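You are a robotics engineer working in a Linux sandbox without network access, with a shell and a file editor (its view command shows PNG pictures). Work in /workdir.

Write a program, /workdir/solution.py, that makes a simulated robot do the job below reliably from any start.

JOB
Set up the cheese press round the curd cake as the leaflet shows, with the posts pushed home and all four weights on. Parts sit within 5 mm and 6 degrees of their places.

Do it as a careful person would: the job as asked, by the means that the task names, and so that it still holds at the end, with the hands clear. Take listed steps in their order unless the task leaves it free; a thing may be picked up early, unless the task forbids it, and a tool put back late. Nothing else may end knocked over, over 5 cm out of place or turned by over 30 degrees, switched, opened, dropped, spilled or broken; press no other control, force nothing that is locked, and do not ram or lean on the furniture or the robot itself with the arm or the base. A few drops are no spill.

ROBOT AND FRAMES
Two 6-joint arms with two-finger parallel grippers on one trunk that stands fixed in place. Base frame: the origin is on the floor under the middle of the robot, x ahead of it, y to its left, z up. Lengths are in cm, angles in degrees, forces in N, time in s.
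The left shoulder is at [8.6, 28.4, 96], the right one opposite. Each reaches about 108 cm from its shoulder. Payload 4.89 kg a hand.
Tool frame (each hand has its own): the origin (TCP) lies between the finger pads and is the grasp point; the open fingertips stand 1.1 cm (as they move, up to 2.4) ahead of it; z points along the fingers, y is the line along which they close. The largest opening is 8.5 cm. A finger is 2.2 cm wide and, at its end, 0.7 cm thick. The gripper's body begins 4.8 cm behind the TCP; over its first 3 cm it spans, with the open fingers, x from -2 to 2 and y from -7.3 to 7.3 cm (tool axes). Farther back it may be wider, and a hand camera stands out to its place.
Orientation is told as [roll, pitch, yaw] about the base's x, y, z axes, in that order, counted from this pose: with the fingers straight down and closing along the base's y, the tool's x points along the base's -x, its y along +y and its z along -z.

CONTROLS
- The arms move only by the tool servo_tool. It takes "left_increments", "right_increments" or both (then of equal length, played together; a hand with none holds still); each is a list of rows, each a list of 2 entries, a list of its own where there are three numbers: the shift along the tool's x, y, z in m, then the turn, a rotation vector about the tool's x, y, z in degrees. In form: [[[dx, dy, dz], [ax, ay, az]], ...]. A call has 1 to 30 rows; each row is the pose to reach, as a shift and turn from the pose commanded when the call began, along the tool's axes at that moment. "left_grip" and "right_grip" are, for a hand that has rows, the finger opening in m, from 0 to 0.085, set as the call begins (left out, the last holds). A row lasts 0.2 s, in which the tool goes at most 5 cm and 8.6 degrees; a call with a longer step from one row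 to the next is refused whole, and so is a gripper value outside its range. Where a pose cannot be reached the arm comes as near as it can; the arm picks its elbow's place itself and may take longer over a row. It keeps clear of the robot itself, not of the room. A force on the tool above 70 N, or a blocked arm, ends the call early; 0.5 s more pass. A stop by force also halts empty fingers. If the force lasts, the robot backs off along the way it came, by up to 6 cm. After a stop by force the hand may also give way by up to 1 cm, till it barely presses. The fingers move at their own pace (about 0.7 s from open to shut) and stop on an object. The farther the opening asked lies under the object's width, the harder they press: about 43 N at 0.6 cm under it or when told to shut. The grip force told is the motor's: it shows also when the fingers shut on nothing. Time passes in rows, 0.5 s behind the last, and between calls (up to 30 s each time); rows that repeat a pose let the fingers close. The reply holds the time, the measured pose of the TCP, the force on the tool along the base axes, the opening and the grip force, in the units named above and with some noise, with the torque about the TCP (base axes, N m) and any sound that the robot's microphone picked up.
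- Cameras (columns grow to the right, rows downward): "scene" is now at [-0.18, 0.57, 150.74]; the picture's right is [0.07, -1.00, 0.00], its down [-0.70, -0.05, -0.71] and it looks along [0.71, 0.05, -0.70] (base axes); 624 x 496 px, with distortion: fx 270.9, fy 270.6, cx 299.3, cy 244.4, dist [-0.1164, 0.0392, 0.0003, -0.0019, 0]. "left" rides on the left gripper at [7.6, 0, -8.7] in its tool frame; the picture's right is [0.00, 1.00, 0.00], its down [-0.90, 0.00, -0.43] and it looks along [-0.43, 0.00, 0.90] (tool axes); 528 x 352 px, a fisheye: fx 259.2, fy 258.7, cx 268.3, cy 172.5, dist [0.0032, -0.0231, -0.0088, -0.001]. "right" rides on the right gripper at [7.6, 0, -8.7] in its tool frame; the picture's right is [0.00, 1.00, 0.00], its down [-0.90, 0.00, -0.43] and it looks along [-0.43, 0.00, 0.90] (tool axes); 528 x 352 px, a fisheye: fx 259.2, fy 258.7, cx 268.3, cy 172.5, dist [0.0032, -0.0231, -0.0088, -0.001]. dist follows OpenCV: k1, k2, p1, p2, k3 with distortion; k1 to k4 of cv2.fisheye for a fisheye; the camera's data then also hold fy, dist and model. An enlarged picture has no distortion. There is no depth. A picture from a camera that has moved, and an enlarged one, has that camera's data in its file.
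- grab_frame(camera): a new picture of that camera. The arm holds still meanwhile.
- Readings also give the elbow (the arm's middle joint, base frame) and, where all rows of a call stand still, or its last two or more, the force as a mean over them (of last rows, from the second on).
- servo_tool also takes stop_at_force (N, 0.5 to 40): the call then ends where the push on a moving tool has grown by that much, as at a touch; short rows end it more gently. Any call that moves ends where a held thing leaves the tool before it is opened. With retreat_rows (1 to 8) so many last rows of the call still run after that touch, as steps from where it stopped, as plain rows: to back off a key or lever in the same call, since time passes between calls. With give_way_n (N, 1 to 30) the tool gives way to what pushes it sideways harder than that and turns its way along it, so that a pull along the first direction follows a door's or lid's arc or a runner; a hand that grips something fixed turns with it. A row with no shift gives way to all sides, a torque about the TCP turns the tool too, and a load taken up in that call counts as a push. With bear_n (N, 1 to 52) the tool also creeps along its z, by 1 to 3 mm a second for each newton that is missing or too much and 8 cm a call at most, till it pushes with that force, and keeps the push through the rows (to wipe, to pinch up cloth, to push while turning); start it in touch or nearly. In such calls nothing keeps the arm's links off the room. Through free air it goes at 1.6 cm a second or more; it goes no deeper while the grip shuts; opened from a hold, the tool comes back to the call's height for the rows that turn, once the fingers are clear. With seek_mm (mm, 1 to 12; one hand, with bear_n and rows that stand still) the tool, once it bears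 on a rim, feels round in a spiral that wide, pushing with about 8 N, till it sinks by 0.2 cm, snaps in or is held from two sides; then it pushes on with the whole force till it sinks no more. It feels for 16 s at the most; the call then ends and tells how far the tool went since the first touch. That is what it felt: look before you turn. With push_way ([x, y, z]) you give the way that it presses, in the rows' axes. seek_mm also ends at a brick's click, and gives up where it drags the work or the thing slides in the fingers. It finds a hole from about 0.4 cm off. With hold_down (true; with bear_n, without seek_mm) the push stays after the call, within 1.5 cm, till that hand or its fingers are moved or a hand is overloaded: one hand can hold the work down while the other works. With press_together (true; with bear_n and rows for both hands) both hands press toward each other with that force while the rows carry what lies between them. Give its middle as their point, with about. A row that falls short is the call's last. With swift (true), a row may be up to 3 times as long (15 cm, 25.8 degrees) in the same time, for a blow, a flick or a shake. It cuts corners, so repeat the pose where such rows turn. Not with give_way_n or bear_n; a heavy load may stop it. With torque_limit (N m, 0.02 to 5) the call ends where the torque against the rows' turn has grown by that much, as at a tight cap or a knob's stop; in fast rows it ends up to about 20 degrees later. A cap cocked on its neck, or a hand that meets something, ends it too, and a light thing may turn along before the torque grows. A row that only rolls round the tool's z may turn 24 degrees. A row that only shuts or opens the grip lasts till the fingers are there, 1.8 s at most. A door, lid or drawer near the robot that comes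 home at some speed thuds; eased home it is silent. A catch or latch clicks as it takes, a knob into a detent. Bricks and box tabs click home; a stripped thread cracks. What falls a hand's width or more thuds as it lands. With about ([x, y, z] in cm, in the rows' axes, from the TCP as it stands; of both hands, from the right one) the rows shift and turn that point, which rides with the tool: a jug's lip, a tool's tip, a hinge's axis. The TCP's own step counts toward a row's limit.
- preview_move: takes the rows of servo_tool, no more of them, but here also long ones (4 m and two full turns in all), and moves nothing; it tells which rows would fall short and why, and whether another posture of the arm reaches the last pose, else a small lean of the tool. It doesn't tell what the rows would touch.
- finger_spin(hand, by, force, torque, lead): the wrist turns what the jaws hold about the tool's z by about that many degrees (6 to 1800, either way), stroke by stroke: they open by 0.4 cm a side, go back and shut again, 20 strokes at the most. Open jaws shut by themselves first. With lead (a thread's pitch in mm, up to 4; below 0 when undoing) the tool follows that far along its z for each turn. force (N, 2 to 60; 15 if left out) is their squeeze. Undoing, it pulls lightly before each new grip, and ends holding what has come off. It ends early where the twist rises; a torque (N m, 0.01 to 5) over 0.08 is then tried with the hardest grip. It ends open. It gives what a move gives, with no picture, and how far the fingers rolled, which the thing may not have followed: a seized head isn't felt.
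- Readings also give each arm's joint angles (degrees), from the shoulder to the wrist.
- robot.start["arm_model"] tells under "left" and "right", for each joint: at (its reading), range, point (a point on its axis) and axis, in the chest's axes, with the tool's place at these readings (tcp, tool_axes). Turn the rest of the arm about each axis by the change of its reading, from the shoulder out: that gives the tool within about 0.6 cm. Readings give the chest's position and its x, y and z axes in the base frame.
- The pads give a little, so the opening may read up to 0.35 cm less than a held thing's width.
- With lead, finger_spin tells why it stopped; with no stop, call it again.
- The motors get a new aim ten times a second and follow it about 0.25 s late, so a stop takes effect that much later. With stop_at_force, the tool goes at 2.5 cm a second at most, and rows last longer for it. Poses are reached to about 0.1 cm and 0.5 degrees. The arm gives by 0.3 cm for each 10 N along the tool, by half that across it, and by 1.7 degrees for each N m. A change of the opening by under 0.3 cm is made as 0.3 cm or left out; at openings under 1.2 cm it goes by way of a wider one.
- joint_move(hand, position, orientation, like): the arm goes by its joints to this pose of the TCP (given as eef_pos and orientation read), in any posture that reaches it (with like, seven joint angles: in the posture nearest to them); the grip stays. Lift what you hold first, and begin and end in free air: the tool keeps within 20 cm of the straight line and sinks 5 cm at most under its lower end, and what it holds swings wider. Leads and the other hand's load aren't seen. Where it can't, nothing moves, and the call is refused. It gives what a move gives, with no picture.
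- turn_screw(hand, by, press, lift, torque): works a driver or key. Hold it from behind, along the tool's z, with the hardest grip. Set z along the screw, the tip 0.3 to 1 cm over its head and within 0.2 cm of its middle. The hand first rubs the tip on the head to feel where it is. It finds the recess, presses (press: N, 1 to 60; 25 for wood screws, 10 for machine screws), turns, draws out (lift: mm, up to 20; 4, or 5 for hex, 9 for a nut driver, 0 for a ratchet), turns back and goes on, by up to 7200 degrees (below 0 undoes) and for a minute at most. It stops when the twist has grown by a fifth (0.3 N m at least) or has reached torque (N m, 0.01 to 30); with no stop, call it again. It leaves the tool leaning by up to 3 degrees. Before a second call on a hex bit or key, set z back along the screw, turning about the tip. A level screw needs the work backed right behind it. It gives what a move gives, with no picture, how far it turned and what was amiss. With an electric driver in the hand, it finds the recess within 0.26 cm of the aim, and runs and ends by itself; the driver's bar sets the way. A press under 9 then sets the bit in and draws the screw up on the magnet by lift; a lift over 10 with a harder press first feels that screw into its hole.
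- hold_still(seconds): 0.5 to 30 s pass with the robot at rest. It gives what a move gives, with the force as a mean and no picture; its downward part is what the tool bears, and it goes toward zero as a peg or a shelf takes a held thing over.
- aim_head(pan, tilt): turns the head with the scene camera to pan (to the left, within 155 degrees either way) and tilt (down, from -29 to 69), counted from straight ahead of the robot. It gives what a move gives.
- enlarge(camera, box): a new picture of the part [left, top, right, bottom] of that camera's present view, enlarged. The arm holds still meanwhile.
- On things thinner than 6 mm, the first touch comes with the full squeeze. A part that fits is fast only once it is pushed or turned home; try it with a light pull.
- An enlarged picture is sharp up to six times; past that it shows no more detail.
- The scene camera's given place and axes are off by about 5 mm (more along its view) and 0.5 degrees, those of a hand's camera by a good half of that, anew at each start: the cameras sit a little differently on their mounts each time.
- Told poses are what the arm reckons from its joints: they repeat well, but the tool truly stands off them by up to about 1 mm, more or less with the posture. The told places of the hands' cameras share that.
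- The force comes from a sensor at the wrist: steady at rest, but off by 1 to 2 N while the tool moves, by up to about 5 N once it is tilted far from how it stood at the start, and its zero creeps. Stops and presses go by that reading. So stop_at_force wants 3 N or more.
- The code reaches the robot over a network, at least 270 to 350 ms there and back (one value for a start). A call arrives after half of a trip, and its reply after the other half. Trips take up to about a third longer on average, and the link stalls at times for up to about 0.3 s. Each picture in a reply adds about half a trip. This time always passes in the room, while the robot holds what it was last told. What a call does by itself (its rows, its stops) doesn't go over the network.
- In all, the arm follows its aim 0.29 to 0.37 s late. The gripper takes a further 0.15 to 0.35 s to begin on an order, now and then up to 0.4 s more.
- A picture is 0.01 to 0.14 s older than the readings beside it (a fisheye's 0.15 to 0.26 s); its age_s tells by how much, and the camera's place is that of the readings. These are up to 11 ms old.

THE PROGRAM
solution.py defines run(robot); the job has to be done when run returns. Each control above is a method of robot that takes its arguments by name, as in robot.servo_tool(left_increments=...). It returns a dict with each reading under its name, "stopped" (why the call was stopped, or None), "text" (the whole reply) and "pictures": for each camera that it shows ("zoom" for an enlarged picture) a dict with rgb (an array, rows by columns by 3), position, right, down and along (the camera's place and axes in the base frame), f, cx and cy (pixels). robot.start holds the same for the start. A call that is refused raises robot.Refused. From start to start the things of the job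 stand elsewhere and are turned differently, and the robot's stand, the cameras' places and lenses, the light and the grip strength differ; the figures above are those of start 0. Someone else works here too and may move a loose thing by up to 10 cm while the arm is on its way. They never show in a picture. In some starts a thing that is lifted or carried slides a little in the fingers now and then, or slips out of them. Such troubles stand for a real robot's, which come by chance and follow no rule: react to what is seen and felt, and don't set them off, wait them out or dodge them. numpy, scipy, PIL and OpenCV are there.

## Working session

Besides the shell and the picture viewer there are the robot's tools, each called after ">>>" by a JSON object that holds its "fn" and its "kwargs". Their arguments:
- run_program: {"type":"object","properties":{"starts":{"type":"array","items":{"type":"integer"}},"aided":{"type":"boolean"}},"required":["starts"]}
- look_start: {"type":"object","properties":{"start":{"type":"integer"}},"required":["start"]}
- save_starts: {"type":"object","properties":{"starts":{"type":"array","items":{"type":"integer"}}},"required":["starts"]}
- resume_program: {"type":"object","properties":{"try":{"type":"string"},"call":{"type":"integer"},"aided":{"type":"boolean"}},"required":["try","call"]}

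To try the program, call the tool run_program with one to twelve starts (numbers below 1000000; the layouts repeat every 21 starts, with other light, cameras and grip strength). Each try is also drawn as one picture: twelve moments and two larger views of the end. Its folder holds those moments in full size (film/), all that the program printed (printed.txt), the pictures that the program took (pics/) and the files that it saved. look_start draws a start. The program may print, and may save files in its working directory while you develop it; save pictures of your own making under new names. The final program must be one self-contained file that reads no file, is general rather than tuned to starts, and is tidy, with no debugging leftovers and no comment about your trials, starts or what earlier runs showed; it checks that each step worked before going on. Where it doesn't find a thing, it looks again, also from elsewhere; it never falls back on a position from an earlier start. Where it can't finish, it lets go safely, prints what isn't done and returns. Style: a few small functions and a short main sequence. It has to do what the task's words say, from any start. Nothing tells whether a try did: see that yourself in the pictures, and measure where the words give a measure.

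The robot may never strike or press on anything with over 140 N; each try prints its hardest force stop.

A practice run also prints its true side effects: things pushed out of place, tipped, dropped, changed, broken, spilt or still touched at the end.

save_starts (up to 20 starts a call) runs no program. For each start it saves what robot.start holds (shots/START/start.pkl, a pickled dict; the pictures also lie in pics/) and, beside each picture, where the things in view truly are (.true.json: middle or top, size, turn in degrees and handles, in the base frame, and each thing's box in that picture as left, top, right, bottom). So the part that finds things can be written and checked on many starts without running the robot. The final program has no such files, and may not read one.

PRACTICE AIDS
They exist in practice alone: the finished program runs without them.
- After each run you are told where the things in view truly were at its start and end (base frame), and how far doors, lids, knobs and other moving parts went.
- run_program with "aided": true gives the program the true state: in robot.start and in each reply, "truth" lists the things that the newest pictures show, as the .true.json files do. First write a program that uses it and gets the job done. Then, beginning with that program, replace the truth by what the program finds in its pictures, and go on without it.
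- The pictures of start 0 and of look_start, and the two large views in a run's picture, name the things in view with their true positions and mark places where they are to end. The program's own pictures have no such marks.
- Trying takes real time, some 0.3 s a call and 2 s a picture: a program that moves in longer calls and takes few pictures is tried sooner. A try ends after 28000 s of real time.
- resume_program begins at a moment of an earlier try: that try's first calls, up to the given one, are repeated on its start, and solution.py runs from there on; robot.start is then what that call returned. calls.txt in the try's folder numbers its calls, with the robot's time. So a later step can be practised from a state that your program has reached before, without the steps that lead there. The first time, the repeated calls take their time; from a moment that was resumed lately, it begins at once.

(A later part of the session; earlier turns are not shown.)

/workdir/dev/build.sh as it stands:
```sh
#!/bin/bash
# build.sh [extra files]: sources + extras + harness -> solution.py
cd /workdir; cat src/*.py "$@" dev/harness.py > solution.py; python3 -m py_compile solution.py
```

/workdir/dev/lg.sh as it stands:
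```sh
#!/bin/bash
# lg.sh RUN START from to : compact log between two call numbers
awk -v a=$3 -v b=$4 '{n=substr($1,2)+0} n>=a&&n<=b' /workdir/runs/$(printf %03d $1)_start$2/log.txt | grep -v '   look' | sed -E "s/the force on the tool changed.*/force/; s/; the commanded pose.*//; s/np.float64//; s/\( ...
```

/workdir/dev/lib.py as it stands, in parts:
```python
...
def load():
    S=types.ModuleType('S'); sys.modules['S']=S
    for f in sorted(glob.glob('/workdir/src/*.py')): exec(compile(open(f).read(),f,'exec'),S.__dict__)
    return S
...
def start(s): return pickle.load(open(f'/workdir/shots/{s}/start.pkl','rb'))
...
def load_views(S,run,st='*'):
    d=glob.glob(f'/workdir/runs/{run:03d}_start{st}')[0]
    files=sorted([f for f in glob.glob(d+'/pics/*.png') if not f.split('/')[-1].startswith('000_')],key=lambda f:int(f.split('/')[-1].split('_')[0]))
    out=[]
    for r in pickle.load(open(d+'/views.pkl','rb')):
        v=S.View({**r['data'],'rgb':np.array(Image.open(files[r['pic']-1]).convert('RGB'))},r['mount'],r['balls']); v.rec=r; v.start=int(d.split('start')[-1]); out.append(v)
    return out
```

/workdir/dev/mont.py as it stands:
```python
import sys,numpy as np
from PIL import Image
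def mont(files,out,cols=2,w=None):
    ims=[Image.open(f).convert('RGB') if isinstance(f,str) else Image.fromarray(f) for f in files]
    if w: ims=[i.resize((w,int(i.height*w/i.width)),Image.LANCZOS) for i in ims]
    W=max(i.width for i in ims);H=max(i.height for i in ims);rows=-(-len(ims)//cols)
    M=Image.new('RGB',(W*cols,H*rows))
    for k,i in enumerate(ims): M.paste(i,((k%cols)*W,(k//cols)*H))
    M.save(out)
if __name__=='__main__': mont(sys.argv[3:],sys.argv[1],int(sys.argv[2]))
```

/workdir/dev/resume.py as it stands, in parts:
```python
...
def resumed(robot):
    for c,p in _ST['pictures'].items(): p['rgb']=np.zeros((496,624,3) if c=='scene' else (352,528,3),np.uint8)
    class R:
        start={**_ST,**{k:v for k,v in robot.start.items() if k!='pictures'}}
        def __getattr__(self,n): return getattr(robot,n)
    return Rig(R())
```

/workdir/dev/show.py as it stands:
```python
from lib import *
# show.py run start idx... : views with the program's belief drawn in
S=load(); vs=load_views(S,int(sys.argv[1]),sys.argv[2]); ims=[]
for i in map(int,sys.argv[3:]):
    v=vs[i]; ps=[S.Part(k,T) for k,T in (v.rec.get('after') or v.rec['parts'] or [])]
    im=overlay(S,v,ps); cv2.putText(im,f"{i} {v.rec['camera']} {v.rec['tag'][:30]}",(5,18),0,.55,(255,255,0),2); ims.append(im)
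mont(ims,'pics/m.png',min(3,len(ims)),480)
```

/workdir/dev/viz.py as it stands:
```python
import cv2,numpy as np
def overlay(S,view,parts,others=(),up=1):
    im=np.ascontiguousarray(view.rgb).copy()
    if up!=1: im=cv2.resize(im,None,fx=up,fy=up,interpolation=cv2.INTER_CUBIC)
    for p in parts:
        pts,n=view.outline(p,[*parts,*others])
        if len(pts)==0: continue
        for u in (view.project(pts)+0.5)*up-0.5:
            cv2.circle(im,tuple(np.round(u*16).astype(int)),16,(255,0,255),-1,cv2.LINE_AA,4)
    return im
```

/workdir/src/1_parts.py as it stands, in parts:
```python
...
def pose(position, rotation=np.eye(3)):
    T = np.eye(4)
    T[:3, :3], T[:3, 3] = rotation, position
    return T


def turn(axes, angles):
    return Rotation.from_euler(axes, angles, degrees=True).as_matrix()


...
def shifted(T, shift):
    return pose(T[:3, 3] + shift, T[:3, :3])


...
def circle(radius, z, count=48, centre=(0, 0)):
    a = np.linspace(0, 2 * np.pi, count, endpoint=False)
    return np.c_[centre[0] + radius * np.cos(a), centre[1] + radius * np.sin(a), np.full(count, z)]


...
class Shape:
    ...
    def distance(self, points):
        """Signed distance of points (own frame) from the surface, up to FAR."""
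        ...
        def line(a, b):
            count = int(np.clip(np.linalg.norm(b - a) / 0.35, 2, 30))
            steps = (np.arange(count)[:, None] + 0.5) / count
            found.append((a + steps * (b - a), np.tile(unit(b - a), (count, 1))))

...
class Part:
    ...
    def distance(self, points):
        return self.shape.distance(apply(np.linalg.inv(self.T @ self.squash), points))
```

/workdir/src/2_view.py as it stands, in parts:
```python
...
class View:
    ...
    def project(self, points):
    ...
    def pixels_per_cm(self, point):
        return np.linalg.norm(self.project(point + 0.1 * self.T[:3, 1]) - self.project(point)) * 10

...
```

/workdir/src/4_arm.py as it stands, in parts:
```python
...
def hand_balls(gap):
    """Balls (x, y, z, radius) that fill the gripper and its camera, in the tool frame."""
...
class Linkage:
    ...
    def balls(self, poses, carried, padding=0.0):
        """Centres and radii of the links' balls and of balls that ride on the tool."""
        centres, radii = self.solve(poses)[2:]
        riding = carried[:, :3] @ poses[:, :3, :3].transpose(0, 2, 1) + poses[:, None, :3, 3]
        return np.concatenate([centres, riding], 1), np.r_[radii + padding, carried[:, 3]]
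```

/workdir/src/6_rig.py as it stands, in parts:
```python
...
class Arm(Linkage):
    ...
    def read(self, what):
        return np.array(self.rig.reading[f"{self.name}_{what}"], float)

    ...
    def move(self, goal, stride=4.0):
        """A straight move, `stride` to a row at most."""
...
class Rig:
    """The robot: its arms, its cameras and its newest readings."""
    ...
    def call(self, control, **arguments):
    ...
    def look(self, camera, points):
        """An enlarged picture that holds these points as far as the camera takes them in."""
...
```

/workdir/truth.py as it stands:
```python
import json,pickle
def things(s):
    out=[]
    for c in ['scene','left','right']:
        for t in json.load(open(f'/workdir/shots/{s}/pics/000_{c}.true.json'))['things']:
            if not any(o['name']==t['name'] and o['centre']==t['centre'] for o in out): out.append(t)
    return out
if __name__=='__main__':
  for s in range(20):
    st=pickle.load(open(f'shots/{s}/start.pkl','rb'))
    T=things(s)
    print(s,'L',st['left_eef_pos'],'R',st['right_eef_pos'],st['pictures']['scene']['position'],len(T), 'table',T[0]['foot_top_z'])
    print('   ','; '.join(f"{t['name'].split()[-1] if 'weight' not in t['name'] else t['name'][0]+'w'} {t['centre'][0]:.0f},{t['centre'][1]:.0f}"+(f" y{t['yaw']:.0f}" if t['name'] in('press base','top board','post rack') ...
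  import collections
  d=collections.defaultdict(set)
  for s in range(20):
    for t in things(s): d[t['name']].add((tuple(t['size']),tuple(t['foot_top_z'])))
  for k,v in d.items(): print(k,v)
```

>>> {"fn": "resume_program", "kwargs": {"try": "016_start0", "call": 107}}

```text
start 0: the program ran to its end; ended at 682 s after 212 calls; force stops 0; side effects: press post is still touched; picture: runs/021_start0/film.png
truly, at the start (base frame, cm): press base middle [85.9, 7.6, 76.0], turned -91.0 degrees; whey pan middle [71.5, 29.2, 75.0], turned 86.0 degrees; curd cake middle [96.9, 38.0, 76.5], turned -106.0 degrees; cheese mould middle [104.2, 57.2, 77.7], turned 101.0 degrees; follower middle [66.3, 10.0, 75.8], turned 15.0 degrees; pusher block middle [72.1, 18.4, 76.5], turned 69.0 degrees; top board middle [91.0, -18.4, 80.1], turned -86.0 degrees; large weight middle [68.7, -14.9, 75.4], turned -170.0 degrees; large weight middle [80.0, -33.8, 75.4], turned 74.0 degrees; small weight middle [74.0, -0.1, 75.0], turned -96.0 degrees; small weight middle [65.4, -2.4, 75.0], turned 80.0 degrees; press post middle [77.6, 50.5, 84.4], turned -125.0 degrees; press post middle [82.5, 47.0, 84.4], turned -125.0 degrees; press post middle [74.1, 45.6, 84.4], turned -125.0 degrees; press post middle [79.0, 42.1, 84.4], turned -125.0 degrees
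truly, at the end (base frame, cm): press base middle [85.9, 7.6, 76.0], turned -91.0 degrees; whey pan middle [85.9, 7.7, 78.2], turned 66.0 degrees; curd cake middle [96.9, 38.0, 76.5], turned -106.0 degrees; cheese mould middle [104.2, 57.2, 77.7], turned 101.0 degrees; follower middle [66.3, 10.0, 75.8], turned 15.0 degrees; pusher block middle [72.1, 18.4, 76.5], turned 69.0 degrees; top board middle [91.0, -18.4, 80.1], turned -86.0 degrees; large weight middle [68.7, -14.9, 75.4], turned -170.0 degrees; large weight middle [80.0, -33.8, 75.4], turned 74.0 degrees; small weight middle [74.0, -0.1, 75.0], turned -96.0 degrees; small weight middle [65.4, -2.4, 75.0], turned 80.0 degrees; press post middle [77.6, 50.5, 84.4], turned -125.0 degrees; press post middle [82.5, 47.0, 84.4], turned -125.0 degrees; press post middle [74.1, 45.6, 84.4], turned -125.0 degrees; press post middle [79.0, 42.4, 84.4], turned -127.0 degrees; curd saucer middle [86.0, 27.0, 74.3], turned -90.0 degrees
0.05 7.04>7.04>7.04 7.04>7.04>7.04 7.04>7.04>7.04 7.04>7.04>7.04 7.04>7.04>7.04
0.1 7.04>7.04>7.04 7.04>7.04>7.04 7.04>7.04>7.04 7.04>7.04>7.04 7.04>7.04>7.04
0.14 7.04>7.04>7.04 7.04>7.04>7.04 7.04>7.04>7.04 7.04>7.04>7.04 7.04>7.04>7.04
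0.16 7.04>7.04>7.04 7.04>7.04>7.04 7.04>7.04>7.04 7.04>7.04>7.04 7.04>7.04>7.04
0.2 7.04>6.72>6.72 7.04>6.72>6.72 7.04>6.72>6.72 7.04>6.72>6.72 7.04>6.72>6.72
0.25 7.04>6.72>6.72 7.04>6.72>6.72 7.04>6.72>6.72 7.04>6.72>6.72 7.04>6.72>6.72
0.29 7.0>6.72>6.72 7.0>6.72>6.72 7.0>6.72>6.72 7.0>6.72>6.72 7.0>6.72>6.72
7.0 7.0 7.0 7.0 7.0 7.0 7.0 7.0 7.0 7.0 7.0 7.0 7.0
6.9 6.92 6.92 6.92 6.92 6.92 6.92 6.92 6.92 6.92 6.92 6.92 6.92
6.5 6.52 6.52 6.52 6.52 6.52 6.52 6.52 6.52 6.52 6.52 6.52 6.52
```

```bash
cd /workdir; cat > dev/e4.py <<'E'
def run(robot):
    rig=resumed(robot); arm=rig.arms[0]; T0=arm.T
    def ask(g,n=3):
        t=rig.reading['time_s']; r=rig.call('servo_tool',left_increments=[[[0,0,0],[0,0,0]]]*n,left_grip=g/100)
        return f"{r['left_finger_gap']}{'!' if r['stopped'] else ''}"
    def peek(n):
        rs=[rig.call('hold_still',seconds=.5) for _ in range(n)]
        return f"{rs[-1]['left_finger_gap']}:{np.mean([r['left_gripper_force'] for r in rs]):.1f}"
    for k in range(20):
        ask(6.6)
        print(*[ask(g,8) for g in (5.8,5.6,5.3,5.0)],peek(3))
    ask(7)
E
dev/build.sh dev/resume.py dev/e4.py
```

```text
(no output)
```

>>> {"fn": "resume_program", "kwargs": {"try": "016_start0", "call": 107}}

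```text
start 0: the program ran to its end; ended at 639 s after 161 calls; force stops 0; side effects: press post is still touched; picture: runs/022_start0/film.png
truly, at the start (base frame, cm): press base middle [85.9, 7.6, 76.0], turned -91.0 degrees; whey pan middle [71.5, 29.2, 75.0], turned 86.0 degrees; curd cake middle [96.9, 38.0, 76.5], turned -106.0 degrees; cheese mould middle [104.2, 57.2, 77.7], turned 101.0 degrees; follower middle [66.3, 10.0, 75.8], turned 15.0 degrees; pusher block middle [72.1, 18.4, 76.5], turned 69.0 degrees; top board middle [91.0, -18.4, 80.1], turned -86.0 degrees; large weight middle [68.7, -14.9, 75.4], turned -170.0 degrees; large weight middle [80.0, -33.8, 75.4], turned 74.0 degrees; small weight middle [74.0, -0.1, 75.0], turned -96.0 degrees; small weight middle [65.4, -2.4, 75.0], turned 80.0 degrees; press post middle [77.6, 50.5, 84.4], turned -125.0 degrees; press post middle [82.5, 47.0, 84.4], turned -125.0 degrees; press post middle [74.1, 45.6, 84.4], turned -125.0 degrees; press post middle [79.0, 42.1, 84.4], turned -125.0 degrees
truly, at the end (base frame, cm): press base middle [85.9, 7.6, 76.0], turned -91.0 degrees; whey pan middle [85.9, 7.7, 78.2], turned 66.0 degrees; curd cake middle [96.9, 38.3, 76.5], turned -113.0 degrees; cheese mould middle [104.2, 57.2, 77.7], turned 101.0 degrees; follower middle [66.3, 10.0, 75.8], turned 15.0 degrees; pusher block middle [72.1, 18.4, 76.5], turned 69.0 degrees; top board middle [91.0, -18.4, 80.1], turned -86.0 degrees; large weight middle [68.7, -14.9, 75.4], turned -170.0 degrees; large weight middle [80.0, -33.8, 75.4], turned 74.0 degrees; small weight middle [74.0, -0.1, 75.0], turned -96.0 degrees; small weight middle [65.4, -2.4, 75.0], turned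 80.0 degrees; press post middle [77.6, 50.5, 84.4], turned -125.0 degrees; press post middle [82.5, 47.0, 84.4], turned -125.0 degrees; press post middle [74.1, 45.6, 84.4], turned -125.0 degrees; press post middle [79.0, 42.4, 84.4], turned -126.0 degrees; curd saucer middle [86.0, 27.0, 74.3], turned -90.0 degrees
5.84 5.56 5.28 4.96 4.96:2.5
5.84 5.56 5.2 4.96 4.96:2.3
5.84 5.56 5.2 4.96 4.96:2.6
5.84 5.56 5.2 4.96 4.96:2.3
5.84 5.56 5.2 4.96 4.96:2.5
5.84 5.56 5.2 4.96 4.96:2.2
5.84 5.56 5.2 4.96 4.96:2.1
5.84 5.56 5.36! 5.04! 5.04:0.9
5.84 5.52 5.24 4.88 4.88:1.9
5.8 5.8 5.32 4.84 4.84:1.6
5.84 5.56 5.28 4.92 4.92:1.6
5.8 5.52 5.24 4.96 4.96:1.3
5.84 5.56 5.28 4.92 4.92:1.7
5.8 5.52 5.24 4.96 4.96:1.0
5.84 5.56 5.28 4.92 4.92:1.5
5.8 5.52 5.52 5.04 5.04:1.1
5.84 5.52 5.24 4.96 4.96:1.2
5.88 5.56 5.28 4.92 4.92:1.6
5.8 5.52 5.24 4.96 4.96:1.2
5.84 5.56 5.28 4.92 4.92:1.2
```

```bash
cd /workdir; grep -n "close_look curd" runs/016_start19/log.txt | cut -c1-80; dev/lg.sh 16 19 100 125 130 | head -30; python3 dev/show.py 16 0 $(grep -A3 "STEP curd" -A12 runs/016_start0/log.txt | grep '   look' | head -2 | awk '{print $4}'); dev/lg.sh 16 0 98 108 150
```

```text
116:[78 245.0] close_look curd [ 0.01 -0.05 -0.01] curd ev81 err[ 0.03 -0.02  0.
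119:[80 250.3] close_look curd [-0.02 -0.03 -0.01] curd ev65 err[ 0.01 -0.04  0.
153:[109 321.0] close_look curd [-0.02 -0.04 -0.01] curd ev85 err[ 0.02 -0.06  0
158:[113 329.2] close_look curd [-0.07 -0.06 -0.01] curd ev81 err[-0.02 -0.11  0
[103 293.6] stock [('bas', 95), ('rac', 94), ('boa', 98), ('blo', 94), ('sma', 93), ('sma', 93), ('mou', 89), ('lar', 94), ('lar',
[103 293.6] found curd [102.47 28.89 74.14]
[103 293.6] STEP curd left 53 
[104 306.9] . l 15 [44.0, 47.93, 111.97] [-0.1, 0.1, 32.4] F [-0.3, 0.1, -0.8] gap 8.51 0.1 
[105 311.7] . l 19 [44.0, 47.98, 111.99] [-0.2, -0.1, 147.8] F [-0.4, 0.1, -0.8] gap 8.51 0.0 
[106 313.8] . l 3 [44.0, 47.98, 111.99] [-0.2, -0.1, 147.8] F [-0.46, -0.01, -0.62] gap 7.33 0.1 {g: 0.073} 
[107 318.4] . l 17 [93.77, 33.97, 98.54] [-1.5, 50.2, 115.7] F [-1.5, -1.8, 1.5] gap 7.33 0.1 
[108 321.0] . l 8 [102.13, 29.39, 85.0] [-3.5, 53.4, 117.4] F [-1.0, -2.0, 1.3] gap 7.33 0.1 
[109 321.0] close_look curd [-0.02 -0.04 -0.01] curd ev85 err[ 0.02 -0.06 0.13] near [('lea', 62, 27)]
[110 323.1] . l 2 [102.15, 29.4, 84.98] [-2.1, 52.9, 118.1] F [-0.9, -2.1, 1.5] gap 7.33 0.1 
[111 324.5] . l 2 [102.04, 29.4, 84.98] [-1.0, 53.1, 119.5] F [-1.2, -1.8, 1.2] gap 7.33 0.0 
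[112 329.2] . l 18 [102.06, 29.4, 77.97] [-1.0, 53.1, 119.5] F [-1.2, -1.8, 1.4] gap 7.33 0.0 {'saf': 6} 
[113 329.2] close_look curd [-0.07 -0.06 -0.01] curd ev81 err[-0.02 -0.11 0.13] near []
[114 331.4] . l 2 [102.07, 29.31, 77.99] [-0.2, 52.9, 119.6] F [-1.3, -1.8, 1.3] gap 7.33 0.0 
[115 333.4] . l 3 [102.07, 29.32, 77.99] [-0.3, 52.9, 119.6] F [-1.23, -1.84, 1.29] gap 5.92 0.0 {g: (0.059)} 
[116 335.1] . l 3 [102.07, 29.32, 78.0] [-0.3, 52.9, 119.5] F [-0.97, -1.71, 1.46] gap 5.62 0.1 {g: (0.0556)} 
[117 337.2] . l 3 [102.07, 29.26, 77.92] [-0.3, 52.8, 119.5] F [-1.19, -1.69, 1.64] gap 5.29 0.4 {g: (0.0523)} ['stopped in row 3 
[118 339.3] . l 3 [102.06, 29.28, 77.93] [-0.3, 52.7, 119.5] F [-1.38, -1.72, 1.5] gap 5.33 0.3 {g: (0.0490)} ['stopped in row 3 :
[119 341.8] . l 3 [102.03, 29.27, 77.93] [-0.3, 52.7, 119.5] F [-1.43, -2.01, 1.32] gap 4.74 3.0 {g: (0.0457)} ['stopped in row 3 
[120 344.6] . l 9 [102.08, 29.27, 84.92] [-0.3, 52.6, 119.5] F [-1.0, -1.4, -0.2] gap 4.74 3.5 
[121 347.8] . l 8 [101.38, 23.98, 96.93] [0.0, 52.6, 133.1] F [-0.8, -1.9, -0.1] gap 4.74 3.1 
[122 351.8] . l 14 [93.12, -4.57, 92.05] [-0.5, 53.4, 140.1] F [-0.7, -1.6, 0.0] gap 4.74 2.4 
[123 353.8] . l 5 [93.04, -4.6, 85.06] [0.6, 53.3, 141.0] F [-0.3, -2.1, 0.1] gap 4.74 2.5 
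[98 274.0] stock [('bas', 96), ('rac', 94), ('boa', 97), ('blo', 94), ('sma', 95), ('sma', 95), ('mou', 91), ('lar', 96), ('lar', 95), ('fol', 95), ('
[98 274.0] STEP curd left 39 
[99 280.6] . l 10 [44.01, 48.02, 112.01] [0.0, 0.2, -71.0] F [-0.1, 0.1, -0.6] gap 8.52 0.0 
[100 282.6] . l 3 [44.01, 48.01, 112.02] [0.0, 0.1, -71.0] F [-0.25, 0.13, -0.58] gap 7.32 0.0 {g: 0.073} 
[101 286.4] . l 14 [80.91, 38.35, 95.25] [3.1, 27.1, -85.7] F [0.0, -0.2, -0.6] gap 7.32 0.0 
[102 289.0] . l 8 [96.67, 37.55, 84.84] [0.6, 39.2, -101.4] F [-0.3, 0.3, -0.5] gap 7.32 0.1 
[103 289.0] close_look curd [0.06 0.03 0.01] curd ev81 err[-0.03 -0. -0.06] near []
[104 290.9] . l 2 [96.79, 37.56, 85.01] [0.7, 39.2, -101.3] F [-0.4, 1.2, -0.4] gap 7.32 0.0 
[105 295.5] . l 18 [96.74, 37.52, 78.02] [0.7, 39.2, -101.8] F [-0.1, 0.5, -0.1] gap 7.32 0.1 {'saf': 6} 
[106 295.5] close_look curd [-0.04 -0. 0.02] curd ev68 err[-0.06 -0. -0.04] near []
[107 297.4] . l 2 [96.77, 37.51, 77.94] [0.2, 38.6, -101.7] F [0.0, 0.6, -0.6] gap 7.32 0.0 
[108 299.4] . l 3 [96.78, 37.51, 77.95] [0.2, 38.6, -101.7] F [-0.14, 0.54, -0.62] gap 5.92 0.0 {g: (0.059)} 
```

View /workdir/runs/022_start0/film.png

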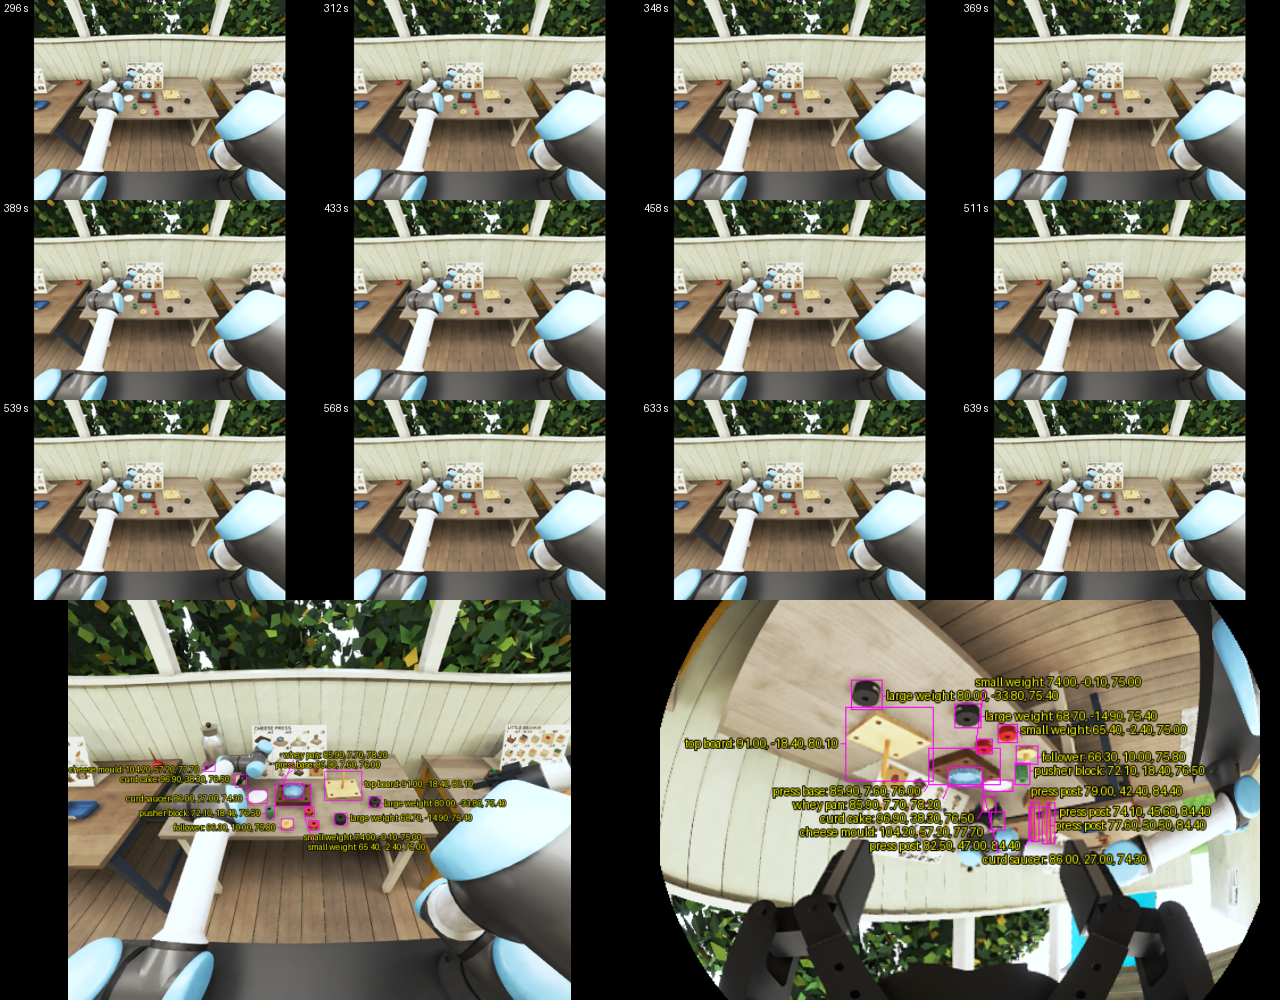

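```bash
cd /workdir; cat > dev/t1.py <<'E'
from lib import *
S=load(); st=start(0)
class R: start=st
rig=S.Rig(R()); arm=rig.arms[0]
T=S.pose([96.77,37.51,77.94],S.turn('xyz',[0.2,38.6,-101.7])@S.FINGERS_DOWN)
c,r=arm.balls(T[None],S.hand_balls(7.3)); c=c[0]
for xy in [(79,42.1),(82.5,47),(74.1,45.6),(77.6,50.5)]:
    p=S.Part('post',S.pose([*xy,74.8])); d=p.distance(c)-r; k=d.argmin(); print(xy,k,d[k],c[k],r[k])
print(np.c_[c,r][10:41])
vs=load_views(S,16,0); print([(k,T[:3,3]) for k,T in vs[40].rec['parts'] if k in('post','rack')])
print([(i,v.rec['n'],v.rec['camera']) for i,v in enumerate(vs) if 100<v.rec['n']<135])
E
python3 dev/t1.py; ls runs/022_start0/film
```

```text
(79, 42.1) 21 1.8968249320983883 [78.77 36.45 97.41] 4.4
(82.5, 47) 0 3.570332717895508 [ 5.09 28.22 96.01] 5.8
(74.1, 45.6) 0 3.570332717895508 [ 5.09 28.22 96.01] 5.8
(77.6, 50.5) 0 3.570332717895508 [ 5.09 28.22 96.01] 5.8
[[ 47.    38.56 106.7    4.4 ]
 [ 49.89  38.37 105.85   4.4 ]
 [ 52.78  38.18 105.01   4.4 ]
 [ 55.66  37.99 104.16   4.4 ]
 [ 58.55  37.79 103.32   4.4 ]
 [ 61.44  37.6  102.48   4.4 ]
 [ 64.33  37.41 101.63   4.4 ]
 [ 67.22  37.22 100.79   4.4 ]
 [ 70.11  37.03  99.94   4.4 ]
 [ 72.99  36.84  99.1    4.4 ]
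 [ 75.88  36.64  98.26   4.4 ]
 [ 78.77  36.45  97.41   4.4 ]
 [ 81.66  36.26  96.57   4.4 ]
 [ 84.55  36.07  95.72   4.4 ]
 [ 84.69  38.18  95.72   4.4 ]
 [ 84.49  35.22  95.72   4.4 ]
 [ 84.29  32.26  95.72   4.4 ]
 [ 84.1   29.31  95.72   4.4 ]
 [ 83.9   26.35  95.72   4.4 ]
 [ 83.71  23.4   95.72   4.4 ]
 [ 81.23  23.56  95.44   4.4 ]
 [ 83.71  23.4   95.72   4.4 ]
 [ 86.19  23.23  96.01   4.4 ]
 [ 88.67  23.07  96.29   4.4 ]
 [ 91.15  22.9   96.57   4.4 ]
 [ 93.62  22.74  96.86   4.4 ]
 [ 93.3   21.21  98.81   4.3 ]
 [ 93.61  22.66  96.96   4.3 ]
 [ 93.92  24.11  95.1    4.3 ]
 [ 94.23  25.56  93.24   4.3 ]
 [ 94.53  27.01  91.39   4.3 ]]
[('rack', array([78.26, 46.29, 73.91])), ('post', array([78.98, 42.11, 74.71])), ('post', array([74.07, 45.57, 74.71])), ('post', array([82.44, 47.01, 74.71])), ('post', array([77.53, 50.47, 74.71]))]
[(39, 103, 'left'), (40, 106, 'left'), (41, 115, 'left'), (42, 116, 'right'), (43, 117, 'scene'), (44, 119, 'left'), (45, 120, 'right'), (46, 121, 'scene'), (47, 125, 'left'), (48, 126, 'right'), (49, 127, 'scene'), (50, 128, 'scene'), (51, 129, 'scene'), (52, 130, 'scene'), (53, 131, 'left'), (54, 132, 'right')]
00_296s.png
01_312s.png
02_348s.png
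03_369s.png
04_389s.png
05_433s.png
06_458s.png
07_511s.png
08_539s.png
09_568s.png
10_633s.png
11_639s.png
```

```bash
cd /workdir; cat > dev/e5.py <<'E'
def run(robot):
    rig=resumed(robot); arm=rig.arms[0]
    r=rig.call('hold_still',seconds=.5); print({k:v for k,v in r.items() if k.startswith('left_') and ('elbow' in k or 'joint' in k or 'eef' in k)})
    for c in ('scene','right'):
        rig.lenses[c]=rig.call('grab_frame',camera=c)['pictures'][c]
        rig.look(c,list(itertools.product([70,90],[30,50],[80,104])))
E
dev/build.sh dev/resume.py dev/e5.py
```

```text
(no output)
```

>>> {"fn": "resume_program", "kwargs": {"try": "016_start0", "call": 107}}

```text
start 0: the program ran to its end; ended at 301 s after 5 calls; force stops 0; side effects: press post is still touched; picture: runs/023_start0/film.png
truly, at the start (base frame, cm): press base middle [85.9, 7.6, 76.0], turned -91.0 degrees; whey pan middle [71.5, 29.2, 75.0], turned 86.0 degrees; curd cake middle [96.9, 38.0, 76.5], turned -106.0 degrees; cheese mould middle [104.2, 57.2, 77.7], turned 101.0 degrees; follower middle [66.3, 10.0, 75.8], turned 15.0 degrees; pusher block middle [72.1, 18.4, 76.5], turned 69.0 degrees; top board middle [91.0, -18.4, 80.1], turned -86.0 degrees; large weight middle [68.7, -14.9, 75.4], turned -170.0 degrees; large weight middle [80.0, -33.8, 75.4], turned 74.0 degrees; small weight middle [74.0, -0.1, 75.0], turned -96.0 degrees; small weight middle [65.4, -2.4, 75.0], turned 80.0 degrees; press post middle [77.6, 50.5, 84.4], turned -125.0 degrees; press post middle [82.5, 47.0, 84.4], turned -125.0 degrees; press post middle [74.1, 45.6, 84.4], turned -125.0 degrees; press post middle [79.0, 42.1, 84.4], turned -125.0 degrees
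truly, at the end (base frame, cm): press base middle [85.9, 7.6, 76.0], turned -91.0 degrees; whey pan middle [85.9, 7.7, 78.2], turned 66.0 degrees; curd cake middle [96.9, 38.0, 76.5], turned -106.0 degrees; cheese mould middle [104.2, 57.2, 77.7], turned 101.0 degrees; follower middle [66.3, 10.0, 75.8], turned 15.0 degrees; pusher block middle [72.1, 18.4, 76.5], turned 69.0 degrees; top board middle [91.0, -18.4, 80.1], turned -86.0 degrees; large weight middle [68.7, -14.9, 75.4], turned -170.0 degrees; large weight middle [80.0, -33.8, 75.4], turned 74.0 degrees; small weight middle [74.0, -0.1, 75.0], turned -96.0 degrees; small weight middle [65.4, -2.4, 75.0], turned 80.0 degrees; press post middle [77.6, 50.5, 84.4], turned -125.0 degrees; press post middle [82.5, 47.0, 84.4], turned -125.0 degrees; press post middle [74.1, 45.6, 84.4], turned -125.0 degrees; press post middle [79.0, 42.4, 84.4], turned -126.0 degrees; curd saucer middle [86.0, 27.0, 74.3], turned -90.0 degrees
{'left_eef_pos': [96.77, 37.51, 77.96], 'left_joint angles': [3.8, 75.5, 0.0, 30.7, 112.6, 128.1, -100.1], 'left_elbow': [46.98, 38.6, 106.69]}
```

```bash
cd /workdir; cat > dev/t1.py <<'E'
from lib import *
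S=load(); vs=load_views(S,23,0); ims=[]
for v in vs:
    im=v.rgb.copy()
    for b in v.robot_balls[:41]:
        uv=v.project(b[:3]); cv2.circle(im,tuple(int(x) for x in uv),int(b[3]*v.pixels_per_cm(b[:3])),(255,0,255),1)
    for xy in [(79,42.1),(82.5,47),(74.1,45.6),(77.6,50.5)]:
        a,b=v.project(np.array([[*xy,74.8],[*xy,94]])).astype(int); cv2.line(im,tuple(a.tolist()),tuple(b.tolist()),(0,255,0),1)
    ims+= [v.rgb,im]
mont(ims,'pics/m.png',2,620)
E
python3 dev/t1.py
```

```text
(no output)
```

View /workdir/pics/m.png

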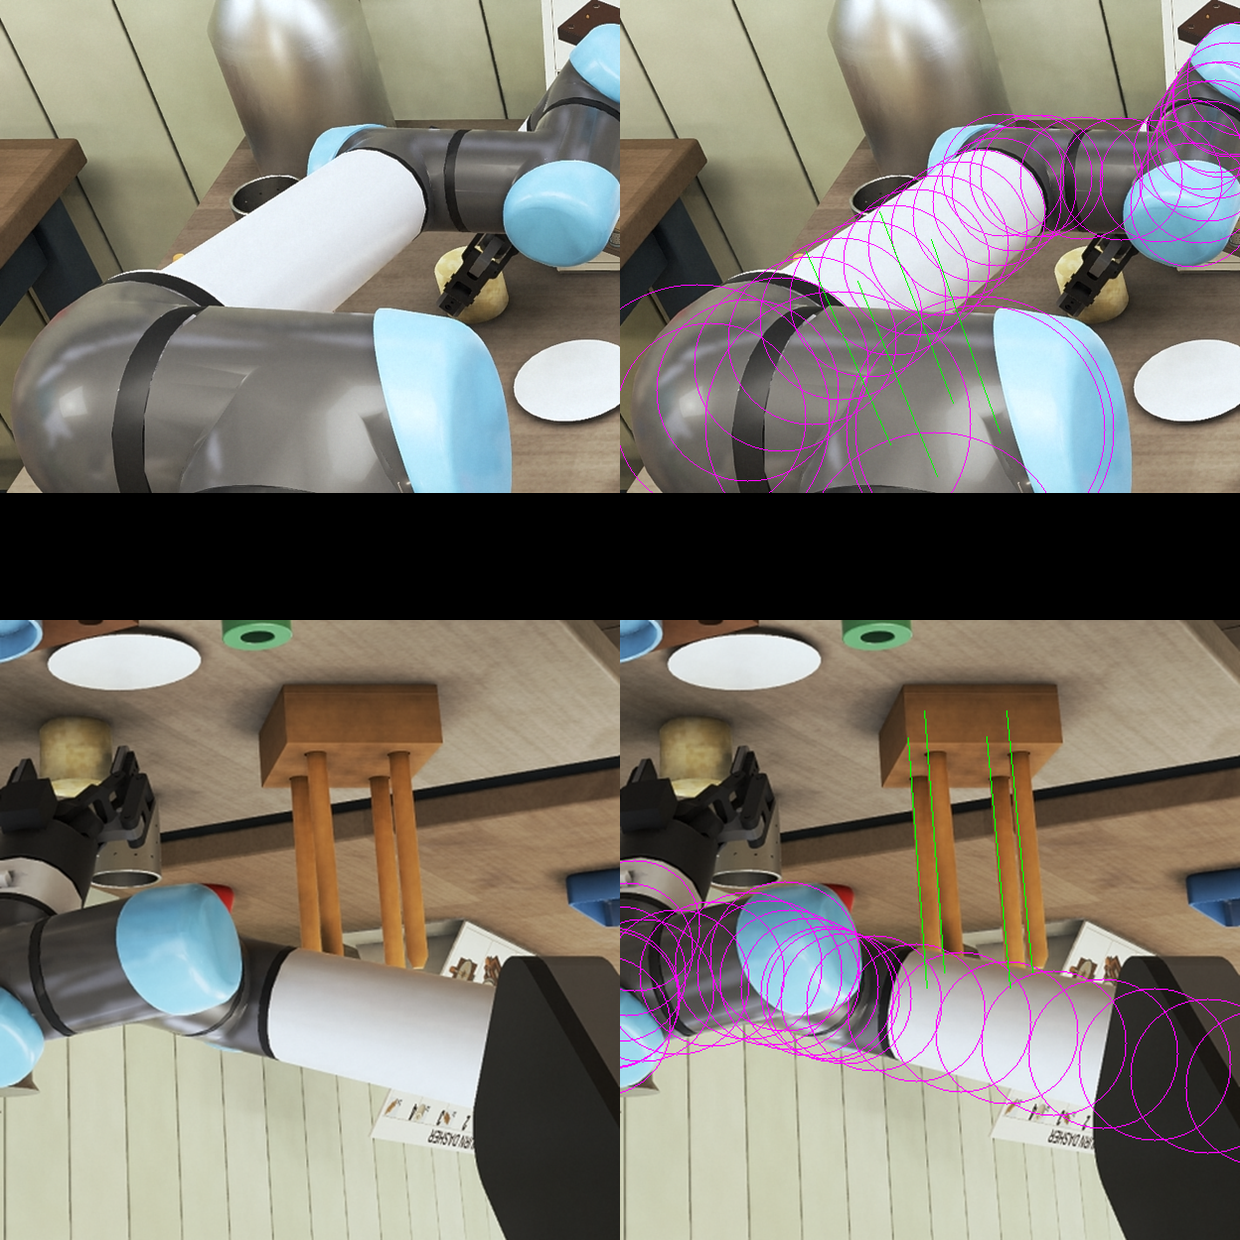

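```bash
cd /workdir; dev/lg.sh 16 19 78 92 190; cat > dev/e4.py <<'E'
def run(robot):
    rig=resumed(robot); arm=min(rig.arms,key=lambda a:a.T[2,3]); T0=arm.T; h=arm.name
    def ask(g,n=3):
        r=rig.call('servo_tool',**{h+'_increments':[[[0,0,0],[0,0,0]]]*n,h+'_grip':g/100})
        return f"{r[h+'_finger_gap']}{'!' if r['stopped'] else ''}"
    def peek(n):
        rs=[rig.call('hold_still',seconds=.5) for _ in range(n)]
        return f"{rs[-1][h+'_finger_gap']}:{np.mean([r[h+'_gripper_force'] for r in rs]):.1f}"
    for k in range(12):
        row=[]
        for mode in 'BAC':
            ask(6.4); out=[]
            if mode=='A': out.append(ask(4.95,10))
            else:
                ask(5.85); 
                for _ in range(5):
                    if arm.gap<5.1: break
                    out.append(ask(arm.gap-(.21 if mode=='B' else .32),10))
            row.append(mode+' '+' '.join(out)+' '+peek(2))
        print(' | '.join(row))
    ask(7)
E
dev/build.sh dev/resume.py dev/e4.py
```

```text
[78 245.0] close_look curd [ 0.01 -0.05 -0.01] curd ev81 err[ 0.03 -0.02 0.14] near []
[79 250.3] . l 18 [102.01, 33.82, 78.14] [-2.2, 39.4, 124.4] F [-0.8, -1.3, 1.1] gap 7.33 0.2 {'saf': 6} 
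[80 250.3] close_look curd [-0.02 -0.03 -0.01] curd ev65 err[ 0.01 -0.04 0.13] near []
[81 252.4] . l 2 [101.98, 33.73, 78.16] [-2.2, 39.4, 124.9] F [-0.8, -1.3, 1.1] gap 7.33 0.1 
[82 254.4] . l 3 [101.98, 33.74, 78.15] [-1.8, 39.8, 125.2] F [-0.66, -1.5, 1.25] gap 5.92 0.0 {g: (0.059)} 
[83 256.1] . l 3 [101.99, 33.75, 78.15] [-1.8, 39.8, 125.2] F [-0.44, -1.44, 1.36] gap 5.62 0.3 {g: (0.0556)} 
[84 258.5] . l 3 [101.92, 33.76, 78.09] [-2.2, 39.7, 124.8] F [-0.69, -1.36, 2.22] gap 5.4 2.7 {g: (0.0523)} ['stopped in row 3 : the held thing left the tool
[85 261.4] . l 9 [101.93, 33.74, 85.05] [-2.2, 39.7, 124.8] F [-0.4, -1.2, -0.3] gap 5.29 1.3 
[86 264.6] . l 11 [97.22, 12.5, 88.34] [-1.3, 39.1, 124.5] F [-0.5, -1.4, 0.7] gap 5.25 0.1 
[87 267.5] . l 9 [93.2, -4.62, 85.26] [-0.1, 38.9, 128.6] F [-0.6, -1.5, 0.9] gap 5.25 0.0 
[87 267.5] TROUBLE the curd has left the hand
```

>>> {"fn": "resume_program", "kwargs": {"try": "016_start19", "call": 80}}

```text
start 19: the program ran to its end; ended at 779 s after 237 calls; force stops 0; side effects: none; picture: runs/024_start19/film.png
truly, at the start (base frame, cm): press base middle [93.4, -5.0, 76.0], turned 9.0 degrees; whey pan middle [73.0, 4.8, 75.0], turned -99.0 degrees; curd cake middle [102.3, 33.4, 76.5], turned 77.0 degrees; cheese mould middle [68.7, 20.7, 77.7], turned -11.0 degrees; follower middle [76.9, -15.2, 75.8], turned -20.0 degrees; pusher block middle [76.1, -6.1, 76.5], turned -144.0 degrees; top board middle [86.2, -33.2, 80.1], turned -8.0 degrees; large weight middle [67.8, -26.7, 75.4], turned -141.0 degrees; large weight middle [88.6, -53.1, 75.4], turned -159.0 degrees; small weight middle [70.9, -38.7, 75.0], turned -53.0 degrees; small weight middle [66.4, -50.2, 75.0],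 turned 106.0 degrees; press post middle [78.9, 36.5, 84.4], turned -89.0 degrees; press post middle [84.9, 36.6, 84.4], turned -89.0 degrees; press post middle [79.0, 30.5, 84.4], turned -89.0 degrees; press post middle [85.0, 30.6, 84.4], turned -89.0 degrees
truly, at the end (base frame, cm): press base middle [93.4, -5.0, 76.0], turned 9.0 degrees; whey pan middle [93.5, -5.0, 78.2], turned -106.0 degrees; curd cake middle [103.4, 32.0, 76.5], turned 68.0 degrees; cheese mould middle [68.7, 20.7, 77.7], turned -11.0 degrees; follower middle [76.9, -15.2, 75.8], turned -20.0 degrees; pusher block middle [76.1, -6.1, 76.5], turned -144.0 degrees; top board middle [86.2, -33.2, 80.1], turned -8.0 degrees; large weight middle [67.8, -26.7, 75.4], turned -141.0 degrees; large weight middle [88.6, -53.1, 75.4], turned -159.0 degrees; small weight middle [70.9, -38.7, 75.0], turned -53.0 degrees; small weight middle [66.4, -50.2, 75.0], turned 106.0 degrees; press post middle [78.9, 36.5, 84.4], turned -89.0 degrees; press post middle [84.9, 36.6, 84.4], turned -89.0 degrees; press post middle [79.0, 30.5, 84.4], turned -89.0 degrees; press post middle [85.0, 30.6, 84.4], turned -89.0 degrees; post rack middle [81.9, 33.6, 76.2], turned -89.0 degrees
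B 5.85 5.85 5.85 5.85 5.85 5.85:0.1 | A 5.03 5.03:2.2 | C 5.55 5.29! 5.22! 5.48! 5.29 5.29:0.9
B 5.55 5.33 5.07 5.07:1.8 | A 4.85 4.85:3.1 | C 5.55 5.96! 5.62 5.37! 5.14! 5.11:1.4
B 5.92 5.92 5.92 5.92 5.92 5.92:0.1 | A 5.03! 5.03:1.4 | C 5.51 5.29! 5.07! 5.07:1.1
B 5.55 5.33 5.07 5.07:1.1 | A 4.85 4.85:2.7 | C 5.55 5.14 4.92! 4.92:1.2
B 5.85 5.85 5.85 5.85 5.85 5.85:0.0 | A 5.0 5.0:1.5 | C 5.59 5.33 5.07! 5.07:0.6
B 5.88 5.88 5.88 5.88 5.88 5.88:0.1 | A 5.03! 5.0:0.5 | C 5.59 5.33 4.92 4.92:1.9
B 5.92 5.92 5.92 5.92 5.92 5.92:0.2 | A 5.0! 5.0:1.1 | C 5.59 5.33 5.03! 5.03:0.8
B 5.55 5.29 5.03 5.03:1.0 | A 4.92 4.92:1.4 | C 5.59 5.33 5.03! 5.03:0.8
B 5.85 5.85 5.85 5.85 5.85 5.85:0.1 | A 5.0! 5.0:1.2 | C 5.59 5.33 5.07! 5.07:0.8
B 5.59 5.33 5.03 5.03:0.9 | A 5.0! 5.0:1.1 | C 5.55 5.33 5.11! 4.92! 4.88:2.7
B 5.55 5.29 5.03 5.03:0.9 | A 4.92 4.92:0.8 | C 5.59 5.33 5.0 5.0:1.2
B 5.55 5.29 5.29 5.29 5.29 5.29:0.0 | A 5.03! 5.03:0.7 | C 5.51 5.22 5.4! 4.92 4.92:1.4
```

```bash
cd /workdir; cat > dev/e5.py <<'E'
def run(robot):
    rig=resumed(robot); arm=rig.arms[0]; T0=shifted(arm.T,[0,0,-7])
    def posts(): return sorted((t['centre'] for t in rig.call('grab_frame',camera='right')['truth'] if 'post' in t['name'] and 'rack' not in t['name']),key=lambda c:c[1])
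    for h in (4,3,2,1,0):
        arm.move(shifted(T0,[0,-3,7]),2); arm.move(shifted(T0,[0,-3,h]),1.5); p0=posts()
        for y in np.arange(-2.5,9,.5):
            arm.move(shifted(T0,[0,y,h]),1); p=posts()
            if len(p)==len(p0) and np.abs(np.subtract(p,p0)).max()>.15: break
        print(h,y,arm.T[:3,3].round(2).tolist(),arm.read('orientation').tolist(),p0[:3],p[:3])
        arm.move(shifted(T0,[0,-3,h]),2)
E
dev/build.sh dev/resume.py dev/e5.py
```

```text
(no output)
```

>>> {"fn": "resume_program", "kwargs": {"try": "016_start0", "call": 104, "aided": true}}

```text
start 0: the program ran to its end; ended at 442 s after 146 calls; force stops 0; side effects: none; picture: runs/025_start0/film.png
truly, at the start (base frame, cm): press base middle [85.9, 7.6, 76.0], turned -91.0 degrees; whey pan middle [71.5, 29.2, 75.0], turned 86.0 degrees; curd cake middle [96.9, 38.0, 76.5], turned -106.0 degrees; cheese mould middle [104.2, 57.2, 77.7], turned 101.0 degrees; follower middle [66.3, 10.0, 75.8], turned 15.0 degrees; pusher block middle [72.1, 18.4, 76.5], turned 69.0 degrees; top board middle [91.0, -18.4, 80.1], turned -86.0 degrees; large weight middle [68.7, -14.9, 75.4], turned -170.0 degrees; large weight middle [80.0, -33.8, 75.4], turned 74.0 degrees; small weight middle [74.0, -0.1, 75.0], turned -96.0 degrees; small weight middle [65.4, -2.4, 75.0], turned 80.0 degrees; press post middle [77.6, 50.5, 84.4], turned -125.0 degrees; press post middle [82.5, 47.0, 84.4], turned -125.0 degrees; press post middle [74.1, 45.6, 84.4], turned -125.0 degrees; press post middle [79.0, 42.1, 84.4], turned -125.0 degrees
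truly, at the end (base frame, cm): press base middle [85.9, 7.6, 76.0], turned -91.0 degrees; whey pan middle [85.9, 7.7, 78.2], turned 66.0 degrees; curd cake middle [96.9, 38.0, 76.5], turned -106.0 degrees; cheese mould middle [104.2, 57.2, 77.7], turned 101.0 degrees; follower middle [66.3, 10.0, 75.8], turned 15.0 degrees; pusher block middle [72.1, 18.4, 76.5], turned 69.0 degrees; top board middle [91.0, -18.4, 80.1], turned -86.0 degrees; large weight middle [68.7, -14.9, 75.4], turned -170.0 degrees; large weight middle [80.0, -33.8, 75.4], turned 74.0 degrees; small weight middle [74.0, -0.1, 75.0], turned -96.0 degrees; small weight middle [65.4, -2.4, 75.0], turned 80.0 degrees; press post middle [77.8, 50.4, 84.4], turned -133.0 degrees; press post middle [82.7, 47.2, 84.4], turned -134.0 degrees; press post middle [74.5, 45.4, 84.4], turned -121.0 degrees; press post middle [79.5, 42.1, 84.4], turned -139.0 degrees; curd saucer middle [86.0, 27.0, 74.3], turned -90.0 degrees
4 8.5 [96.76, 46.01, 81.99] [0.5, 39.4, -101.3] [[79.0, 42.1, 84.4], [74.1, 45.6, 84.4], [82.5, 47.0, 84.4]] [[79.0, 42.1, 84.4], [74.1, 45.6, 84.4], [82.5, 47.1, 84.4]]
3 4.5 [96.77, 42.0, 81.14] [0.8, 39.1, -101.3] [[79.0, 42.1, 84.4], [74.1, 45.6, 84.4], [82.5, 47.0, 84.4]] [[78.9, 42.5, 84.4], [74.1, 45.6, 84.4], [82.5, 47.0, 84.4]]
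2 2.0 [96.76, 39.61, 80.13] [0.5, 39.1, -101.5] [[79.7, 42.1, 84.4], [74.2, 45.4, 84.4], [82.5, 46.9, 84.4]] [[79.6, 42.3, 84.4], [74.2, 45.4, 84.4], [82.5, 46.9, 84.4]]
1 1.5 [96.7, 39.04, 79.08] [0.7, 39.2, -100.9] [[79.6, 42.2, 84.4], [74.2, 45.4, 84.4], [82.5, 46.9, 84.4]] [[79.6, 42.6, 84.4], [74.5, 45.4, 84.4], [82.7, 47.2, 84.4]]
0 0.0 [96.8, 37.52, 78.03] [0.6, 39.2, -101.4] [[79.5, 42.1, 84.4], [74.5, 45.4, 84.4], [82.7, 47.2, 84.4]] [[79.5, 42.4, 84.4], [74.5, 45.4, 84.4], [82.7, 47.2, 84.4]]
```

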